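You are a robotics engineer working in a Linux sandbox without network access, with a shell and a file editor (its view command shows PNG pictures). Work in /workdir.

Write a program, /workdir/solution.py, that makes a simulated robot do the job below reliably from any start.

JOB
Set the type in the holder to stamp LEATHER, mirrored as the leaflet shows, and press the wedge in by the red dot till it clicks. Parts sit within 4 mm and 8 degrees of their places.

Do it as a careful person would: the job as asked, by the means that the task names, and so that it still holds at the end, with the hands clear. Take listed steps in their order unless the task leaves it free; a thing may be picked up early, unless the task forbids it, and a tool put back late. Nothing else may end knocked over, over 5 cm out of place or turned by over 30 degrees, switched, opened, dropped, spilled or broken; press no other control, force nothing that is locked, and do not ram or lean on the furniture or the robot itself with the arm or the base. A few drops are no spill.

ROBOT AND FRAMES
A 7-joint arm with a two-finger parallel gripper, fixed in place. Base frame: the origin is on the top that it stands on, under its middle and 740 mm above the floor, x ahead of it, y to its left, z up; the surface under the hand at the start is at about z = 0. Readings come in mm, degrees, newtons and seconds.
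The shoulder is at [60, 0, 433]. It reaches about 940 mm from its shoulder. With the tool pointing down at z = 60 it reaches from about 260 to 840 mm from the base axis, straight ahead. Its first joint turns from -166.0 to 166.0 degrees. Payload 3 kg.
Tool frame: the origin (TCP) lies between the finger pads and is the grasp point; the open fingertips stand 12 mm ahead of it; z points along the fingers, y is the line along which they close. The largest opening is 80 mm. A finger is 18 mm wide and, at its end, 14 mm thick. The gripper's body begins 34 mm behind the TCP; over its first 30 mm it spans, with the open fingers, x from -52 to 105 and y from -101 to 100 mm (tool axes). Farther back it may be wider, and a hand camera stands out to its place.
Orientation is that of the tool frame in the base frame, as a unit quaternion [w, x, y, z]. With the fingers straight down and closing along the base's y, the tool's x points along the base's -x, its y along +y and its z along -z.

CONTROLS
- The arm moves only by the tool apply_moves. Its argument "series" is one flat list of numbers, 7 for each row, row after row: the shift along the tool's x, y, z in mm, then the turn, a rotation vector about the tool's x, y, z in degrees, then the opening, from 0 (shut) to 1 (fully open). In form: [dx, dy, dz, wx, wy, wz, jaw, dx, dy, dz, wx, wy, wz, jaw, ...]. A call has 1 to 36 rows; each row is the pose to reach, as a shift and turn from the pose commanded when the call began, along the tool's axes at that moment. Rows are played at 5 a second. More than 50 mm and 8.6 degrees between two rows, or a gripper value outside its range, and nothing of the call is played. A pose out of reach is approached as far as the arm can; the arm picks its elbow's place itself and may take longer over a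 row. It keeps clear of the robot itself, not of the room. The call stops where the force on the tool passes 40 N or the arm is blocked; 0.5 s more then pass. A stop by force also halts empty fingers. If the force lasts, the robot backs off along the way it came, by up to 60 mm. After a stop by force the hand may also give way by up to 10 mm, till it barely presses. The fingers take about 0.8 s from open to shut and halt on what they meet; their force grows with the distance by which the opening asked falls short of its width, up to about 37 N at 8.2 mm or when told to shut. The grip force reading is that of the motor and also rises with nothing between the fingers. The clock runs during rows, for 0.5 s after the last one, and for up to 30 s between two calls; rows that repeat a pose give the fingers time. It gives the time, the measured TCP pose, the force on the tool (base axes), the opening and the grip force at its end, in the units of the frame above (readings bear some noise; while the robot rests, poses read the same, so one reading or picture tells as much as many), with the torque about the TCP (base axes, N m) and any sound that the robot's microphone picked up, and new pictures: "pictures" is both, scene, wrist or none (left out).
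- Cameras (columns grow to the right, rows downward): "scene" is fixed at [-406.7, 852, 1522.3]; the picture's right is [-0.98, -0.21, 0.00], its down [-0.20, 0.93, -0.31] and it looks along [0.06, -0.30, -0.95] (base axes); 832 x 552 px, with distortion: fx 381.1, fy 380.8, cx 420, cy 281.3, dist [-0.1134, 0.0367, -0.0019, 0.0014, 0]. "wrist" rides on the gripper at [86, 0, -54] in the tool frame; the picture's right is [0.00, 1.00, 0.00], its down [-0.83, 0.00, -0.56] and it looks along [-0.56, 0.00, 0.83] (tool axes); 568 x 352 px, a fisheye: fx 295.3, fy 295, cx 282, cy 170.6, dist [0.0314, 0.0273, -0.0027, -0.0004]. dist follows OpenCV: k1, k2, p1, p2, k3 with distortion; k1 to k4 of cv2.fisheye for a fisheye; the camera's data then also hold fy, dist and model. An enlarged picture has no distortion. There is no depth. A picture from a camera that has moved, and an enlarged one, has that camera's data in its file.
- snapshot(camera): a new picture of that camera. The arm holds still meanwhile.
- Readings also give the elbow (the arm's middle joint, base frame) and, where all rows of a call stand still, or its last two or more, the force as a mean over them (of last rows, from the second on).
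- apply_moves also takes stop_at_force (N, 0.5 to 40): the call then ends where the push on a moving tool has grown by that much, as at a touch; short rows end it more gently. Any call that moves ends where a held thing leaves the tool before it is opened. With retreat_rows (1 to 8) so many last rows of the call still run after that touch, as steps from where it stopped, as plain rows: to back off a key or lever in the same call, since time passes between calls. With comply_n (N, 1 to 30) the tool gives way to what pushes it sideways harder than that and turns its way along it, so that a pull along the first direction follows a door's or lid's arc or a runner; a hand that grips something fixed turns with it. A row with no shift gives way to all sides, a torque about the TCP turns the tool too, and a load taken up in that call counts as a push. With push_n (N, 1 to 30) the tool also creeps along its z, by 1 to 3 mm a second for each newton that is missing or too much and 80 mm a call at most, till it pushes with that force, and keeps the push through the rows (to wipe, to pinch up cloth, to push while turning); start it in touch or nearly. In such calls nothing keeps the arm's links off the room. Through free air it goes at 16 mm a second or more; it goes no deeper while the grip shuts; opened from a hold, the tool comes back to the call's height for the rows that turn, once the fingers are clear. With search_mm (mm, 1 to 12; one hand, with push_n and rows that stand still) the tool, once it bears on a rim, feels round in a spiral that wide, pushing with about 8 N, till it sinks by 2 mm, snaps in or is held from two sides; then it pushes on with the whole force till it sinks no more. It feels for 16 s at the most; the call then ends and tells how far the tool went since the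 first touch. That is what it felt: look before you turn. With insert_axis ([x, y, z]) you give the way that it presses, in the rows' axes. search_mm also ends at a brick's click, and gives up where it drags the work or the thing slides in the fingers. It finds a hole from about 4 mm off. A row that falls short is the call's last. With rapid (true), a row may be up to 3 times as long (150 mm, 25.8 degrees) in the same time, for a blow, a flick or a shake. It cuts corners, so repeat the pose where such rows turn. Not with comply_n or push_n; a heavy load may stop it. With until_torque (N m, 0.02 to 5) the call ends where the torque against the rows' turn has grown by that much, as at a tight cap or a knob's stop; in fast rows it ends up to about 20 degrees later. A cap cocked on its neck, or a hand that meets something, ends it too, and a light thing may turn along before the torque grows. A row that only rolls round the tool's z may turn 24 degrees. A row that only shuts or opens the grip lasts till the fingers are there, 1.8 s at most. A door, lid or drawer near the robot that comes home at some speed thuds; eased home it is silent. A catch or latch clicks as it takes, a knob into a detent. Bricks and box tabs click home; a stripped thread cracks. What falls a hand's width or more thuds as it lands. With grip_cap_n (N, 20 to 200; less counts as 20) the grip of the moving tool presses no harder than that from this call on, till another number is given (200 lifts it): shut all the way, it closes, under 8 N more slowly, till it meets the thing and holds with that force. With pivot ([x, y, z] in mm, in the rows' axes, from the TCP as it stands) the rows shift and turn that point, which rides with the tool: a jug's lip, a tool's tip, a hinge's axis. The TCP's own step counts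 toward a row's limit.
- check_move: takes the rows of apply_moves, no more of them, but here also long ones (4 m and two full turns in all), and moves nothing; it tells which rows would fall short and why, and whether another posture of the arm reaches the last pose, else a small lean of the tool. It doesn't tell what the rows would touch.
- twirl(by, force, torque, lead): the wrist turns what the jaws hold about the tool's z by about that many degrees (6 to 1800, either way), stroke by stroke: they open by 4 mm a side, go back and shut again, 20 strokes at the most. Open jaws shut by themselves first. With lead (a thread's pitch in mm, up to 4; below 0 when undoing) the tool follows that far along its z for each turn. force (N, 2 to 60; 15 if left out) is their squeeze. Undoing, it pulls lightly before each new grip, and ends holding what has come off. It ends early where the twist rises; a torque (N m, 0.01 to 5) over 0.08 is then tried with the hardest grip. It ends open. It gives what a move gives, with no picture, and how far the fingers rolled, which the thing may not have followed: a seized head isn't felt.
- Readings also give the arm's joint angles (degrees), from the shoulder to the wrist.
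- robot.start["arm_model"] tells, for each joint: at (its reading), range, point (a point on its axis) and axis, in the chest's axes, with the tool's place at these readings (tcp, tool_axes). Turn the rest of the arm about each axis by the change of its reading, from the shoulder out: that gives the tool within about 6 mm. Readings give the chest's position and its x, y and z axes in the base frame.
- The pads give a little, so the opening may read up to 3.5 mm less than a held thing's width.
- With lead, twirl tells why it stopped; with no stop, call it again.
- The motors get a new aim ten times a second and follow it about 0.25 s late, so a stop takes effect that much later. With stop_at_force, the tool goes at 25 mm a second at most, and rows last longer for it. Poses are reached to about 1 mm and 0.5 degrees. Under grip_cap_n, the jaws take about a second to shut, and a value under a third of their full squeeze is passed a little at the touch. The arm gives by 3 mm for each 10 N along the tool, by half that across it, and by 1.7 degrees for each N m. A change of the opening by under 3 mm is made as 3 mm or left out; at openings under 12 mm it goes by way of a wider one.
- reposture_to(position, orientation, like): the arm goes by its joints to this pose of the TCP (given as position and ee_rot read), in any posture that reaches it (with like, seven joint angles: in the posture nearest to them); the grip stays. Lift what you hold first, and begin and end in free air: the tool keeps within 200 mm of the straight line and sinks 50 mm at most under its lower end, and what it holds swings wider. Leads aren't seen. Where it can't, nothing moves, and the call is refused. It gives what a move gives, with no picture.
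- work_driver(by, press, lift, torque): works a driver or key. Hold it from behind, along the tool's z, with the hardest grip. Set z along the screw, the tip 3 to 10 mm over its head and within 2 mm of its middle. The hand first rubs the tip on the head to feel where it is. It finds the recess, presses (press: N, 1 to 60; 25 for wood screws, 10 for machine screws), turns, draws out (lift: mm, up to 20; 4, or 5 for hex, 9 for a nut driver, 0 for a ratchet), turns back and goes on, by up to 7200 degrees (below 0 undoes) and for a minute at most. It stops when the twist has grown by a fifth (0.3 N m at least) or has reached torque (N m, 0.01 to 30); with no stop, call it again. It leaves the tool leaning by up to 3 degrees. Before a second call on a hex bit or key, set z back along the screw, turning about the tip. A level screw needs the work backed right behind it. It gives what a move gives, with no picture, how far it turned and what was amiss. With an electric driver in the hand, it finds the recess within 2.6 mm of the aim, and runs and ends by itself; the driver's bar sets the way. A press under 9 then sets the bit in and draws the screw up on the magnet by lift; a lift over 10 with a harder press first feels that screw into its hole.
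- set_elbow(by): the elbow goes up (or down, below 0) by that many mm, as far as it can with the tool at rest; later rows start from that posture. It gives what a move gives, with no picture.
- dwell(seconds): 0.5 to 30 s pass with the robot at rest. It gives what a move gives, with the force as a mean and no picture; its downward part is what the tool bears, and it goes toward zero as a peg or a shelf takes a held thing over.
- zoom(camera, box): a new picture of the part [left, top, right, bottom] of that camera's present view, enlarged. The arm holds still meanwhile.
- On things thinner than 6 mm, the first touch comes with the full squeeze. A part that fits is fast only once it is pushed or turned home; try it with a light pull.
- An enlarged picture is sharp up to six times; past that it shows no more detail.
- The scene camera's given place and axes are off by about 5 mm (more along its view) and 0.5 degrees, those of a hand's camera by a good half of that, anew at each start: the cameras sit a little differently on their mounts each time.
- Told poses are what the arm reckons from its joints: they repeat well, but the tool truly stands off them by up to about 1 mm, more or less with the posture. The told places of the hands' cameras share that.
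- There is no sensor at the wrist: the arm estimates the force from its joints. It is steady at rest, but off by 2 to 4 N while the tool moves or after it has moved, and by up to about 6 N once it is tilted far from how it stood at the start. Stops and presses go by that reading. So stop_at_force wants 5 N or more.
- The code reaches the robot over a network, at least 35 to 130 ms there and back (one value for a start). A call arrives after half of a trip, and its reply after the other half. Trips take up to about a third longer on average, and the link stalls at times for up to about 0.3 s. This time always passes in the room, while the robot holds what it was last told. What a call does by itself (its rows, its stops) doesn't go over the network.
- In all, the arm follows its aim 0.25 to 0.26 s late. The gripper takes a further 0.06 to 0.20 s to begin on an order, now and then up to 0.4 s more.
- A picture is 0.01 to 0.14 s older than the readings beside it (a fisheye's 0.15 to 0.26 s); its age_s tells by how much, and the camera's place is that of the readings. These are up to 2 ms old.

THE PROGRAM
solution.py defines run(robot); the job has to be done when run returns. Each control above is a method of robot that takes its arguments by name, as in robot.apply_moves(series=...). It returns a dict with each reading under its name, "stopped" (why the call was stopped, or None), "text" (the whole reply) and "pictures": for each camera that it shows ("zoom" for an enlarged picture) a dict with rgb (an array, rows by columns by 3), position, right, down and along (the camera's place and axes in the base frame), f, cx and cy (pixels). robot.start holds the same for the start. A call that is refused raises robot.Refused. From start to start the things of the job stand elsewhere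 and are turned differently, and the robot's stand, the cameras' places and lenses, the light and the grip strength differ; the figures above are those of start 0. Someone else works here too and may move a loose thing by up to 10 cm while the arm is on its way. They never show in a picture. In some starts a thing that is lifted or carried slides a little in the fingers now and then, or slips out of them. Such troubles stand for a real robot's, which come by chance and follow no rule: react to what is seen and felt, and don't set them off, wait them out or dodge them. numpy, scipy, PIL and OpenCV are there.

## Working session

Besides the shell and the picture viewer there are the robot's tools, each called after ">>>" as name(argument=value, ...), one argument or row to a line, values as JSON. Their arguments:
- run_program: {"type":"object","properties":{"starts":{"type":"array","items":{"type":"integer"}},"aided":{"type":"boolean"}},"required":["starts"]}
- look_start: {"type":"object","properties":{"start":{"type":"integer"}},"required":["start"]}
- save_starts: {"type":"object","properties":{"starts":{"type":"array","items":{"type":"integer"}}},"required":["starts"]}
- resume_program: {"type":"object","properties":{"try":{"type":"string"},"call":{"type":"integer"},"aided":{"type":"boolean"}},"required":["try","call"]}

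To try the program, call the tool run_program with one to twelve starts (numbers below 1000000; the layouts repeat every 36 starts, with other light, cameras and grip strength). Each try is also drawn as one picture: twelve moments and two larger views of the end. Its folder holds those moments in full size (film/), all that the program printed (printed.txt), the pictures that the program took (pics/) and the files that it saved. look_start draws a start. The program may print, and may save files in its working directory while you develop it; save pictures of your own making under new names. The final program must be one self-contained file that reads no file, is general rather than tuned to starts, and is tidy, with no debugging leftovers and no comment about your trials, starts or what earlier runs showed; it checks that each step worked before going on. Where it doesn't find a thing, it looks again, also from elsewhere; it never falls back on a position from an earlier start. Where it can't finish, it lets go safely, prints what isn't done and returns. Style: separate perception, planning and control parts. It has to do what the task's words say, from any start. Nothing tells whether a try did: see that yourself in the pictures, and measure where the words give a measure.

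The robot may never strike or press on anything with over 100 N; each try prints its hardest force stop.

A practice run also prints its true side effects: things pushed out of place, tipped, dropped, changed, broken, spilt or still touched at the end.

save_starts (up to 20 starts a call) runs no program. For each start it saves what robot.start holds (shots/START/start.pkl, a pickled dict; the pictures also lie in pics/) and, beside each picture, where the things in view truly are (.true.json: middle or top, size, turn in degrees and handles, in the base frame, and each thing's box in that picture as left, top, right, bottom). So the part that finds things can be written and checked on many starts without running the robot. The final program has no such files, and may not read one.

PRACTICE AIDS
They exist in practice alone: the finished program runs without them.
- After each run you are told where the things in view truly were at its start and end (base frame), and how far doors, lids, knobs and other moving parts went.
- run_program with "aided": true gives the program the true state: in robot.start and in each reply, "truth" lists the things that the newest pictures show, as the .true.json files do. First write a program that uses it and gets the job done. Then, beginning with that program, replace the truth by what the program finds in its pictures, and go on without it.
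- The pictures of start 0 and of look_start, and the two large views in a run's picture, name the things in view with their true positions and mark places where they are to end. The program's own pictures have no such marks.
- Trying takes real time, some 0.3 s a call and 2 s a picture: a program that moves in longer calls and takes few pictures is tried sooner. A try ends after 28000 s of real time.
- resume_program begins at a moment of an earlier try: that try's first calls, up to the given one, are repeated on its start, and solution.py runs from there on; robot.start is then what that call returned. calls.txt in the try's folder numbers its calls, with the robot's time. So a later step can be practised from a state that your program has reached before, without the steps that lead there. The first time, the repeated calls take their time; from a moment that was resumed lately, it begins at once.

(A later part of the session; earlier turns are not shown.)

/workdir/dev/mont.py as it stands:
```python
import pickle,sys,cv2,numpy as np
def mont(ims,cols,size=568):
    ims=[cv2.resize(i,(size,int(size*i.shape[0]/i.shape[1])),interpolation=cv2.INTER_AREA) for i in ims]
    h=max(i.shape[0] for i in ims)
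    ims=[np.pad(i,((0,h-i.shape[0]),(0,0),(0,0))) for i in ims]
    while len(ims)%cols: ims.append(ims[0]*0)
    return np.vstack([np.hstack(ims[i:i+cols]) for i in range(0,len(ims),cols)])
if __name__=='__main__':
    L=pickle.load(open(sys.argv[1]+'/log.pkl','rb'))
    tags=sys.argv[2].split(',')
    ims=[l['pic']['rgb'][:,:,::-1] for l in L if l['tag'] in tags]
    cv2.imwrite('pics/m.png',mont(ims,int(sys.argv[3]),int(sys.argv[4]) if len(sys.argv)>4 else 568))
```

```bash
cd /workdir && grep -v "_insert.*w 17.[0-9]  \[\]\|_let_go" runs/021_start2/printed.txt | head -90 | cut -c1-170
```

```text
    calibrate -> holder [ 424.2 -204.4] 0.1 leaflet [388.6  74.8] 3 mount [-0.9 -0.4  0.5  0.3  0.  -0. ] t=38
#21 t=38 look_over [ 134.2 -234.9    0. ]
     #23 REFUSED reposture_to it found no way there; nothing moved [-13.5  10.5 -47.  158.5 -73.5  -0.5  89.4] [  -8.6    9.6  -92.   165.  -147.5  -18.    80.6] [  64.9 
    face -> NO VIEW
#23 t=40 look_over [ 424.2 -234.4    0. ]
    scan -> +K[ 674 -223   11] yaw-5 +E[ 306 -126   12] yaw-8 +wedge[664 -18  10]? +A[ 617 -223   12] yaw-92 +T[ 339 -300   12] yaw50 +R[ 165 -274   12] yaw144 +E[ 576 -1
#34 t=47 look_over [ 714.2 -233.9    0. ]
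    scan -> +P[ 604 -154   11] yaw5 +H[ 640 -117   12] yaw-58
#39 t=52 search L
#39 t=52 look_over [ 134.2 -234.9    0. ]
    scan -> +F[ 174 -224   12] yaw-3 +L[ 138 -194   12] yaw138
#45 t=58 carry L[ 138 -194   12] up[0 0 1] yaw138 LINE tilt -0->-0 cost 4.7 to [ 474.2 -204.3   46.5]
    check -> L[ 137 -193   12] up[0 0 1] yaw138 moved [-0.9  0.2  0. ]
    seen L [-2.3  0.5  0. ]
    channel 0.21
     #61 t=85 _insert [47.5 -0.5 47.7] F [-0.1  0.4  1.2] w 17.2 stopped in row 11: the force on the tool cha []
     #63 t=89 _insert [52.6 -0.5 48. ] F [-2.  -1.7  0.5] w 17.2 stopped in row 9: the force on the tool chan []
    seen L [ 1.3 -0.5  0. ]
#67 t=92 carry E[ 306 -126   12] up[0 0 1] yaw-8 LINE tilt -0->-0 cost 2.7 to [ 461.7 -204.3   46.5]
    check -> E[ 308 -127   12] up[0 0 1] yaw-7 moved [ 1.6 -1.   0. ]
    seen E [ 1.  0. -1.]
    channel -0.11
     #82 t=112 _insert [30.9 -0.1 46.5] F [-0.2 -1.4  1. ] w 17.2 stopped in row 11: the force on the tool cha []
    seen E [0.7 0.3 1. ]
#88 t=119 carry A[ 617 -223   12] up[0 0 1] yaw-92 LINE tilt -0->-0 cost 2.0 to [ 448.2 -204.3   46.5]
    check -> A[ 616 -225   12] up[0 0 1] yaw-92 moved [-0.3 -2.   0. ]
    seen A [0.5 0.3 0. ]
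    channel 0.13
     #104 t=142 _insert [18.6  0.1 46.7] F [-0.1 -0.2  1. ] w 17.6 stopped in row 11: the force on the tool cha []
    seen A [0.7 0.  1. ]
#110 t=149 carry T[ 339 -300   12] up[0 0 1] yaw50 LINE tilt -0->-0 cost 1.7 to [ 431.7 -204.4   46.5]
    check -> T[ 340 -300   12] up[0 0 1] yaw50 moved [0.8 0.9 0. ]
    seen T [1.  0.5 0. ]
    channel 0.03
     #124 t=169 _insert [ 1.6 -0.5 46.3] F [-1.  -0.6  1.2] w 17.2 stopped in row 11: the force on the tool cha []
    seen T [ 1.  -0.2  0. ]
#130 t=176 carry H[ 640 -117   12] up[0 0 1] yaw-58 LINE tilt -0->-0 cost 1.8 to [ 417.2 -204.4   46.5]
    check -> H[ 641 -119   12] up[0 0 1] yaw-58 moved [ 1.1 -1.3  0. ]
    seen H [0.7 0.5 0. ]
    channel 0.09
     #146 t=198 _insert [-12.1  -0.5  47.5] F [ 0.2 -0.9  0.4] w 17.6 stopped in row 10: the force on the tool cha []
    seen H [1.2 0.  0. ]
#152 t=205 carry E[ 576 -194   12] up[0 0 1] yaw29 LINE tilt -0->-0 cost 1.3 to [ 401.7 -204.4   46.5]
    check -> E[ 577 -195   12] up[0 0 1] yaw29 moved [ 0.7 -0.2  0. ]
    seen E [0.  0.5 0. ]
    channel 0.02
     #167 t=224 _insert [-27.5  -0.3  46.6] F [-0.  -0.6  0.4] w 17.2 stopped in row 11: the force on the tool cha []
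    seen E [1.  0.3 0. ]
#173 t=231 carry R[ 165 -274   12] up[0 0 1] yaw144 LINE tilt -0->-0 cost 3.9 to [ 388.2 -204.5   46.5]
    check -> R[ 165 -273   12] up[0 0 1] yaw144 moved [-0.1  1.3  0. ]
     #182 t=246 _pick [-258.3  -68.5   87.3] F [-0.5  0.3 -0.9] w 0.0 stopped in row 5: the held thing left the to []
Trying again: the part slipped out of the fingers.
#182 t=246 look_over [ 166.  -273.4   87.3]
    scan -> +unrea[ 152 -314   10]?
#187 t=253 examine unrea[ 152 -314   10]?
    scan -> +unrea[ 152 -313   10]? -unrea
    examine -> +R[ 154 -313    9] up[ 0 -1  0] yaw-133 -unrea
#196 t=263 carry R[ 154 -313    9] up[ 0 -1  0] yaw-133 table tilt 0->0 cost 10.4 to [ 244.4 -294.7   16. ]
    check -> R[ 154 -313    9] up[ 0 -1  0] yaw-133 moved [0. 0. 0.]
     #208 t=285 _set_down [-180.5  -89.6   15.9] F [-0.5  0.   1. ] w 23.0 stopped in row 7: the force on the tool chan []
#210 t=288 examine unrea[ 244 -295    9]?
    scan -> +unrea[ 244 -294   10]?
    examine -> +R[ 245 -294    9] up[ 0 -1  0] yaw-158 -unrea
#218 t=294 carry R[ 245 -294    9] up[ 0 -1  0] yaw-158 table tilt -35->55 cost 6.0 to [ 253.7 -296.4   20. ]
    check -> R[ 245 -294    9] up[ 0 -1  0] yaw-158 moved [0. 0. 0.]
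     #232 t=323 _set_down [-170.6  -91.9   20.3] F [-1.8 -0.9  2.4] w 14.4 stopped in row 7: the force on the tool chan []
#234 t=326 carry R[ 244 -295   11] up[0 0 1] yaw80 LINE tilt -0->-0 cost 2.1 to [ 388.2 -204.5   46.5]
    scan -> +R[ 244 -295   11] yaw80
    check -> R[ 244 -293   11] up[0 0 1] yaw80 moved [-0.4  1.6  0. ]
    seen R [1.7 0.5 1. ]
    channel 0.18
     #250 t=350 _insert [-42.4  -0.   46.3] F [-0.2 -1.   1. ] w 17.6 stopped in row 11: the force on the tool cha []
    seen R [ 0.3 -0.2  0. ]
    read_line -> L[0.3 0. ] E[0.3 0. ] A[0.2 0.2] T[0.2 0.2] H[0.  0.3] E[0.  0.7] R[-1.2  0.7]
#260 t=361 examine wedge[664 -18  10]?
    examine -> +wedge[666 -18   8] up[1 0 0] yaw35 -wedge
#282 t=403 carry wedge[666 -18   8] up[1 0 0] yaw35 table tilt 0->0 cost 11.3 to [544.  -99.2  16. ]
    check -> wedge[666 -18   8] up[1 0 0] yaw35 moved [0. 0. 0.]
     #294 t=426 _set_down [120.2 104.9  15.9] F [-0.8  0.1  0.5] w 20.3 stopped in row 8: the force on the tool chan []
#296 t=429 examine wedge[544 -99   8]?
    scan -> +wedge[544 -99   8]?
    examine -> +wedge[ 543 -100    8] up[1 0 0] yaw-29 -wedge
#306 t=446 carry wedge[ 543 -100    8] up[1 0 0] yaw-29 table tilt -35->55 cost 6.0 to [ 254.9 -294.7   20. ]
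    check -> wedge[ 543 -100    8] up[1 0 0] yaw-29 moved [0. 0. 0.]
     #317 t=469 travel [109.5  50.4 100.3] F [-1.5 -2.6  1.4] w 0.0 the held thing left the tool; the commanded  []
Trying again: the part slipped out of the fingers.
#317 t=469 look_over [ 533.6 -153.8  100.3]
    scan -> +wedge[ 591 -187   10]?
    read_line -> L[0.3 0. ] E[0.3 0. ] A[0.2 0.3] T[0.2 0.2] H[0.  0.3] E[0.  0.7] R[-1.2  0.7]
#324 t=478 examine wedge[ 591 -187   10]?
```

```bash
cd /workdir; wc -l src/*.py dev/*.py; cat dev/mk.sh dev/tap.py dev/mod.py; cat src/00_base.py
```

```text
   268 src/00_base.py
   227 src/10_view.py
   305 src/11_parts.py
   103 src/20_kin.py
   347 src/21_plan.py
   111 src/30_control.py
   490 src/40_job.py
    50 dev/ba1.py
    11 dev/ba2.py
    54 dev/c1.py
    19 dev/e1.py
    14 dev/e2.py
    18 dev/e3.py
    13 dev/e4.py
    26 dev/e5.py
    63 dev/e6.py
    37 dev/e7.py
    43 dev/e8.py
     7 dev/e9.py
    40 dev/h1.py
    18 dev/leaf.py
    59 dev/lib.py
    34 dev/mod.py
    12 dev/mont.py
    17 dev/plate.py
    11 dev/plate2.py
    26 dev/stats.py
    14 dev/stats2.py
    21 dev/t1.py
    47 dev/t2.py
    15 dev/t3.py
    33 dev/t4.py
    32 dev/t5.py
    18 dev/t6.py
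    15 dev/t7.py
    21 dev/t8.py
    72 dev/tap.py
     9 dev/v.py
    21 dev/v1.py
    17 dev/v2.py
  2758 total
#!/bin/sh
cd /workdir; cat src/*.py dev/tap.py $1 > solution.py; python3 -c "import ast;ast.parse(open('solution.py').read())"


import pickle,time,traceback,sys
np.set_printoptions(suppress=True,precision=1,linewidth=200)
class Tap:
    def __init__(s,robot):
        s._r=robot; s.start=robot.start; s.Refused=robot.Refused; s.log=[]; s.last=robot.start; s.n=0
    def __getattr__(s,n):
        def f(**k):
            s.n+=1
            try: r=getattr(s._r,n)(**k)
            except s.Refused as e:
                print('     #%d REFUSED'%s.n,n,str(e)[:200],np.array(s.last['joint angles']),np.array(k.get('like',0)),np.array(k.get('position',0))); raise
            if 'position' in r: s.last=r
            fr=[x.name for x in traceback.extract_stack()[:-1]]
            for c,p in (r.get('pictures') or {}).items():
                tr=r.get('truth') or []; tr=tr if isinstance(tr,list) else tr['things']
                p=dict(p); 
                s.log.append(dict(tag='/'.join(x for x in fr[-5:] if x not in('zoom','look','close_view','run','_step','<module>')),n=s.n,cam=c,pic=p,pos=s.last['position'],rot=s.last['ee_rot'],j=s.last['joint angles'],w=s.last['gripper_width'],truth=tr))
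            if n in('apply_moves','reposture_to') and (r['stopped'] or 'heard' in r['text'] or 'reach' in r['text'] or ('_insert' in fr[-4:] and 'stop_at_force' in k) or 'press_wedge' in fr[-4:]):
                H=JOB.bench.holder if JOB.bench.holder is not None else np.eye(4)
                print('     #%d t=%.0f'%(s.n,r['t']),fr[-3],carry(inverse(H),r['position']),'F',np.array(r['ft_force'])@H[:3,:3],'w',r['gripper_width'],(r['stopped'] or '')[:44],[l[:70] for l in r['text'].splitlines() if l.startswith('heard') or 'reach' in l])
            return r
        return f
def desc(p):
    if not isinstance(p,Part): return str(p)
    return '%s%s%s'%(p.name[:5],p.centre.round().astype(int),(' up%s yaw%.0f'%(p.up.astype(int),heading(p.pose[:3,0 if p.upright else 2]))+(' lean%.0f'%np.degrees(np.arccos(min(1,p.pose[2,:3]@p.up))) if p.pose[2,:3]@p.up<.999 else '')) if p.measured else '?')
def trace(cls,name,before=None,after=None):
    old=getattr(cls,name)
    def w(self,*a,**k):
        if before: print('#%d t=%.0f'%(TAP.n,TAP.last['t']),name,before(self,*a,**k))
        r=old(self,*a,**k)
        if after:
            m=after(self,r,*a)
            if m: print('   ',name,'->',m)
        return r
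    setattr(cls,name,w)
_seen=set()
def news(self,r,*a):
    global _seen
    now=set(self.bench.loose); m=' '.join('+'+desc(p).replace(' up[0 0 1]','') for p in now-_seen)+' '+' '.join('-'+p.name[:5] for p in _seen-now); _seen=now
    return m.strip()
tl=lambda T:np.degrees(np.arctan2(T[2,0],-T[2,2]))
trace(Handler,'carry',lambda s,p,t:'%s %s tilt %.0f->%.0f cost %.1f to %s'%(desc(p),'LINE' if t.into_line else 'table',tl(t.pick.pose),tl(t.put.pose),t.cost,t.put.pose[:3,3]))
trace(Handler,'press_wedge',lambda s:'')
trace(Scout,'scan',None,news)
trace(Scout,'examine',lambda s,p:desc(p),news)
trace(Scout,'search',lambda s,n:n)
trace(Scout,'look_over',lambda s,p,side=0:p)
trace(Scout,'check',None,lambda s,r,p:(_seen.discard(p),_seen.add(r),_seen.discard(r),'%s moved %s'%(desc(r),r.centre-p.centre))[-1])
trace(Scout,'read_line',None,lambda s,r:' '.join('%s%s'%(p.name[0],(carry(inverse(s.bench.holder),p.centre)-(place_in_line(i),0,0))[:2]) for i,p in enumerate(r)) or 'empty')
trace(Scout,'calibrate',None,lambda s,r:'holder %s %.1f leaflet %s %.0f mount %s t=%.0f'%(s.bench.holder[:2,3],heading(s.bench.holder[:3,0]),carry(s.bench.leaflet,(0,96.5,0))[:2],heading(s.bench.leaflet[:3,0]),to_vector(s.arm.mount),TAP.last['t']))
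trace(Scout,'face',None,lambda s,r,*a:'' if r else 'NO VIEW')
_ar=as_read; _co=channel_offset
def as_read(view,expected,bench):
    r=_ar(view,expected,bench)
    if 'insert' in sys._getframe(1).f_code.co_name: print('    seen',expected.name,None if r is None else to_vector(inverse(expected.pose)@r.pose)[[0,1,5]])
    return r
def channel_offset(*a):
    r=_co(*a); print('    channel',r and round(r,2)); return r
_run=run; _Job=Job
def Job(robot):
    global JOB
    JOB=_Job(robot); return JOB
def run(robot):
    global TAP
    TAP=Tap(robot); t0=time.process_time(); _seen.clear()
    try: _run(TAP)
    finally:
        print('calls',TAP.n,'pics',len(TAP.log),'t',TAP.last['t'],'cpu %.0f'%(time.process_time()-t0))
        for e in TAP.log: e['pic']['rgb']=cv2.imencode('.png',e['pic']['rgb'])[1]
        pickle.dump(dict(log=TAP.log,mount=JOB.arm.mount,white=JOB.arm.white,holder=JOB.bench.holder,leaflet=JOB.bench.leaflet),open('log.pkl','wb'))
import glob,sys,pickle,time,json
sys.path.insert(0,'/workdir/dev')
from mont import mont
exec(compile(''.join(open(f).read() for f in sorted(glob.glob('/workdir/src/*.py'))),'/workdir/pics/all.py','exec'))
open('/workdir/pics/all.py','w').write(''.join(open(f).read() for f in sorted(glob.glob('/workdir/src/*.py'))))
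np.set_printoptions(suppress=True,precision=2,linewidth=200)
def start(s): return pickle.load(open(f'/workdir/shots/{s}/start.pkl','rb'))
def things(s):
    th={}
    for c in ('scene','wrist'):
        for t in json.load(open(f'/workdir/shots/{s}/pics/000_{c}.true.json'))['things']: th[(t['name'],tuple(t['centre']))]=t
    return list(th.values())
def xyy(T): return np.array([T[0,3],T[1,3],heading(T[:3,0])])
def show(ims,cols,size): cv2.imwrite('/workdir/pics/m.png',mont([np.ascontiguousarray(i[...,::-1]) for i in ims],cols,size))

def load(run):
    d=pickle.load(open(sorted(glob.glob(f'/workdir/runs/{run}*/log.pkl'),key=len)[0],'rb'))
    for e in d['log']:
        if e['pic']['rgb'].ndim<3: e['pic']['rgb']=cv2.imdecode(e['pic']['rgb'],1)
    d['by']={e.get('n'):e for e in d['log']}
    d['view']=lambda n:View(d['by'][n]['pic'],d['mount'],d['white'])
    d['bench']=Bench(d['holder'],d['leaflet'])
    return d
def overlay(v,parts):
    im=v.rgb.copy()
    for p,col in zip(parts,[(0,255,0),(0,255,255),(255,0,255)]*9):
        if p is None: continue
        P=p.outline; H=ConvexHull(P); px=v.project(carry(p.pose,P))
        for k,nb in enumerate(H.neighbors):
            for j,m in enumerate(nb):
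                if H.equations[k,:3]@H.equations[m,:3]<.99:
                    a,b=np.delete(H.simplices[k],j); cv2.line(im,tuple(map(int,px[a])),tuple(map(int,px[b])),col,1,cv2.LINE_AA)
        cv2.circle(im,tuple(map(int,v.project(carry(p.pose,(0,0,p.size[2]))))),5,col,2)
    return im
"""Set a line of brass type in its holder and lock it with the wedge.

The file has five parts: geometry and models, perception, planning, control and the job itself.
Lengths are in mm and angles in degrees; a pose is a 4 x 4 matrix in the base frame.
"""
import contextlib
import copy
import functools
import itertools
from dataclasses import dataclass, field, replace

import cv2
import numpy as np
from scipy import ndimage
from scipy.optimize import least_squares, minimize
from scipy.spatial import ConvexHull
from scipy.spatial.transform import Rotation

WEDGE = "wedge"
UNREAD = "unread type"
LINE = [*"LEATHER", WEDGE]


class Setback(Exception):
    """A step did not work, but a fresh look and another attempt may still do it."""


class Slipped(Setback):
    """The held part has left the fingers."""


class Bumped(Setback):
    """The arm has met something on its way."""


class GiveUp(Exception):
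    """The job cannot be finished."""


# ======================================================================================
# Geometry and models
# ======================================================================================

AXES = np.r_[np.eye(3), -np.eye(3)]
UP = AXES[2]


def pose(rotation=None, position=(0, 0, 0)):
    matrix = np.eye(4)
    if rotation is not None:
        matrix[:3, :3] = rotation
    matrix[:3, 3] = position
    return matrix


def shift(x=0.0, y=0.0, z=0.0):
    return pose(position=(x, y, z))


def turn(axis, degrees):
    return pose(Rotation.from_euler(axis, degrees, degrees=True).as_matrix())


def flat_pose(x, y, yaw, z=0.0):
    return shift(x, y, z) @ turn("z", yaw)


def from_vector(six):
    """The pose that a shift and a rotation vector describe."""
    return pose(Rotation.from_rotvec(six[3:], degrees=True).as_matrix(), six[:3])


def to_vector(matrix):
    return np.r_[matrix[:3, 3], Rotation.from_matrix(matrix[:3, :3]).as_rotvec(degrees=True)]


def inverse(matrix):
    return pose(matrix[:3, :3].T, -matrix[:3, :3].T @ matrix[:3, 3])


def carry(matrix, points):
    """Points given in a pose's frame, in the frame that the pose is given in."""
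    return np.asarray(points, float) @ matrix[:3, :3].T + matrix[:3, 3]


def heading(vector):
    return np.degrees(np.arctan2(vector[1], vector[0]))


def wrap(degrees):
    return (degrees + 180.0) % 360.0 - 180.0


def gap_between(first, second):
    """How far two poses lie apart: (mm, degrees)."""
    six = to_vector(inverse(first) @ second)
    return np.linalg.norm(six[:3]), np.linalg.norm(six[3:])


def box_corners(low, high):
    return np.array(list(itertools.product(*zip(low, high))), float)


def tool_pose(position, yaw, tilt=0.0):
    """Fingers down and the hand camera facing along yaw; a positive tilt raises the camera."""
    return shift(*position) @ turn("z", yaw) @ turn("y", 180.0 + tilt)


# The holder: origin on the table under its middle, x from the red dot to the line's first letter.
PLATE_HALF = (99.0, 40.0)
PLATE_TOP = 14.0
SCREWS = np.array([(x, y, 14.3) for x in (-88.0, 88.0) for y in (-29.0, 29.0)])
SCREW_RADIUS = 4.0
DOT = np.array([-85.0, 0.0, 14.3])
DOT_RADIUS = 6.0
RAIL_HALF = (69.0, 17.0)
RAIL_TOP = 33.0
CHANNEL_HALF = (59.5, 9.5)
CHANNEL_FLOOR = 24.0

# A part: origin in the middle of its foot, x along the line, y towards the top of its letter.
DEPTH = 18.0
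BODY_HEIGHT = 21.0
FACE_HEIGHT = 23.0
WEDGE_FOOT = 10.0
WEDGE_TAPER = 6.0
WIDTHS = {"L": 12.5, "E": 13.5, "A": 16.5, "T": 14.5, "H": 15.5, "R": 15.0,
          "F": 13.0, "P": 14.0, "K": 16.0, WEDGE: 16.0, UNREAD: 14.5}

# The letters as they are cast, mirrored: the middle lines of their strokes.
STROKE = 2.4
GLYPHS = {
    "L": [[(3.85, 7.4), (3.85, -6.2), (-5.05, -6.2)]],
    "E": [[(-5.55, 6.2), (4.35, 6.2), (4.35, -6.2), (-5.55, -6.2)], [(4.35, 0), (-4.3, 0)]],
    "A": [[(-6.25, -7.25), (-0.45, 6.5), (0.45, 6.5), (6.25, -7.25)], [(-4.2, -2.8), (4.2, -2.8)]],
    "T": [[(-6.05, 6.2), (6.05, 6.2)], [(0, 6.2), (0, -7.4)]],
    "H": [[(-5.35, 7.4), (-5.35, -7.4)], [(5.35, 7.4), (5.35, -7.4)], [(-5.35, 0), (5.35, 0)]],
    "R": [[(5.1, -7.4), (5.1, 6.2), (-1.4, 6.2), (-4.5, 4.3), (-4.5, 1.5), (-1.4, -0.35), (5.1, -0.35)],
          [(-0.4, -0.35), (-5.7, -6.9)]],
    "F": [[(-5.3, 6.2), (4.1, 6.2), (4.1, -7.4)], [(4.1, 0), (-4.05, 0)]],
    "P": [[(4.6, -7.4), (4.6, 6.2), (-1.7, 6.2), (-4.55, 4.3), (-4.55, 1.3), (-1.7, -0.6), (4.6, -0.6)]],
    "K": [[(5.6, 7.4), (5.6, -7.4)], [(5.6, -0.7), (-5.8, 6.85)], [(1.7, 1.5), (-6.3, -7.0)]],
}

# The leaflet: origin on the table under the middle of its front edge, y towards its back.
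BOARD_HALF = 210.0
BOARD_LENGTH = 303.0
BOARD_LEAN = 29.0
LEAFLET_DEPTH = 193.0
DRAWINGS = [  # shade and outline on the board
    (0.25, [(-186, 236), (-72, 222), (-78, 178), (-192, 192)]),
    (0.25, [(-55, 103), (61, 88), (55, 42), (-61, 57)]),
    (0.25, [(74, 91), (196, 91), (196, 40), (74, 40)]),
    (0.55, [(-65, 217), (63, 202), (55, 143), (-65, 143)]),
    (0.55, [(68, 217), (199, 200), (199, 143), (68, 143)]),
    (0.55, [(-177, 84), (-68, 70), (-68, 8), (-190, 8)]),
]
BOARD = turn("x", 90.0 - BOARD_LEAN)

# The hand, in the tool frame.
FINGER_TIP = 12.0
FINGER_HALF = 9.0
FINGER_THICKNESS = 14.0
FULL_OPENING = 80.0
HAND_CAMERA = shift(86, 0, -54) @ turn("y", -34.1)


@dataclass(eq=False)
class Part:
    """A piece of type or the wedge. Of a part that is not yet measured only the place is known."""
    name: str
    pose: np.ndarray
    width: float
    measured: bool = True

    @property
    def size(self):
        return np.array([self.width, DEPTH, BODY_HEIGHT if self.name == WEDGE else FACE_HEIGHT])

    @property
    def centre(self):
        return carry(self.pose, (0, 0, self.size[2] / 2))

    @property
    def up(self):
        """The part's own axis that points most nearly upward."""
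        return AXES[np.argmax(AXES @ self.pose[2, :3])]

    @property
    def upright(self):
        return self.measured and self.pose[2, 2] > 0.95

    @property
    def bounds(self):
        """Two opposite corners of a box that holds the part, in its own frame."""
        half = self.size / 2 if self.measured else np.array([14.0, 14.0, 12.0])
        return (0, 0, self.size[2] / 2) - half, (0, 0, self.size[2] / 2) + half

    @property
    def corners(self):
        return carry(self.pose, box_corners(*self.bounds))

    @property
    def bottom(self):
        return self.corners[:, 2].min()

    @property
    def outline(self):
        """The corners of the part's true shape, in its own frame."""
        low, high = self.bounds
        if self.name != WEDGE or not self.measured:
            return box_corners(low, high)
        foot = box_corners((-WEDGE_FOOT / 2, low[1], 0), (WEDGE_FOOT / 2, high[1], 0))[::2]
        return np.r_[foot, box_corners(low + (0, 0, WEDGE_TAPER), high)]

    def moved(self, new_pose):
        return Part(self.name, new_pose, self.width)

    def resting(self, up, x, y, yaw, ground=0.0):
        """The part at rest with this axis of its own upward and its centre over x, y."""
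        across = np.roll(np.abs(up), 1)
        laid = pose([across, np.cross(up, across), up]) @ shift(z=-self.size[2] / 2)
        return self.moved(flat_pose(x, y, yaw, ground + np.abs(up) @ self.size / 2) @ laid)


def unmeasured(name, centre):
    """A part of which only the colour and the rough place are known."""
    name = WEDGE if name == WEDGE else UNREAD
    part = Part(name, np.eye(4), WIDTHS[name], measured=False)
    return replace(part, pose=shift(*centre - part.centre))


def place_in_line(index):
    """Where along the channel the part of this index stands when the line is closed up."""
    widths = [WIDTHS[name] for name in LINE]
    return CHANNEL_HALF[0] - sum(widths[:index]) - widths[index] / 2


def set_part(holder, index):
    """The part of this index as it is to stand in the holder."""
    return Part(LINE[index], holder @ shift(place_in_line(index), 0, CHANNEL_FLOOR), WIDTHS[LINE[index]])


def apart(first, second):
    return np.linalg.norm(first.centre - second.centre)


@dataclass
class Bench:
    """What is known of the work place."""
    holder: np.ndarray = None
    leaflet: np.ndarray = None
    loose: list = field(default_factory=list)
    line: list = field(default_factory=list)
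    table_points: list = field(default_factory=list)

    def ground(self, point):
        """The height of what a part would rest on at this place."""
        away = np.abs(carry(inverse(self.holder), point)[:2])
        levels = ((CHANNEL_HALF, CHANNEL_FLOOR), (RAIL_HALF, RAIL_TOP), (PLATE_HALF, PLATE_TOP))
        return next((top for half, top in levels if (away < half).all()), 0.0)

    def swap(self, old, new):
        """Replace what is known of a loose part; either may be None."""
        self.loose = [part for part in self.loose if part is not old] + [new] * (new is not None)
        return new
```

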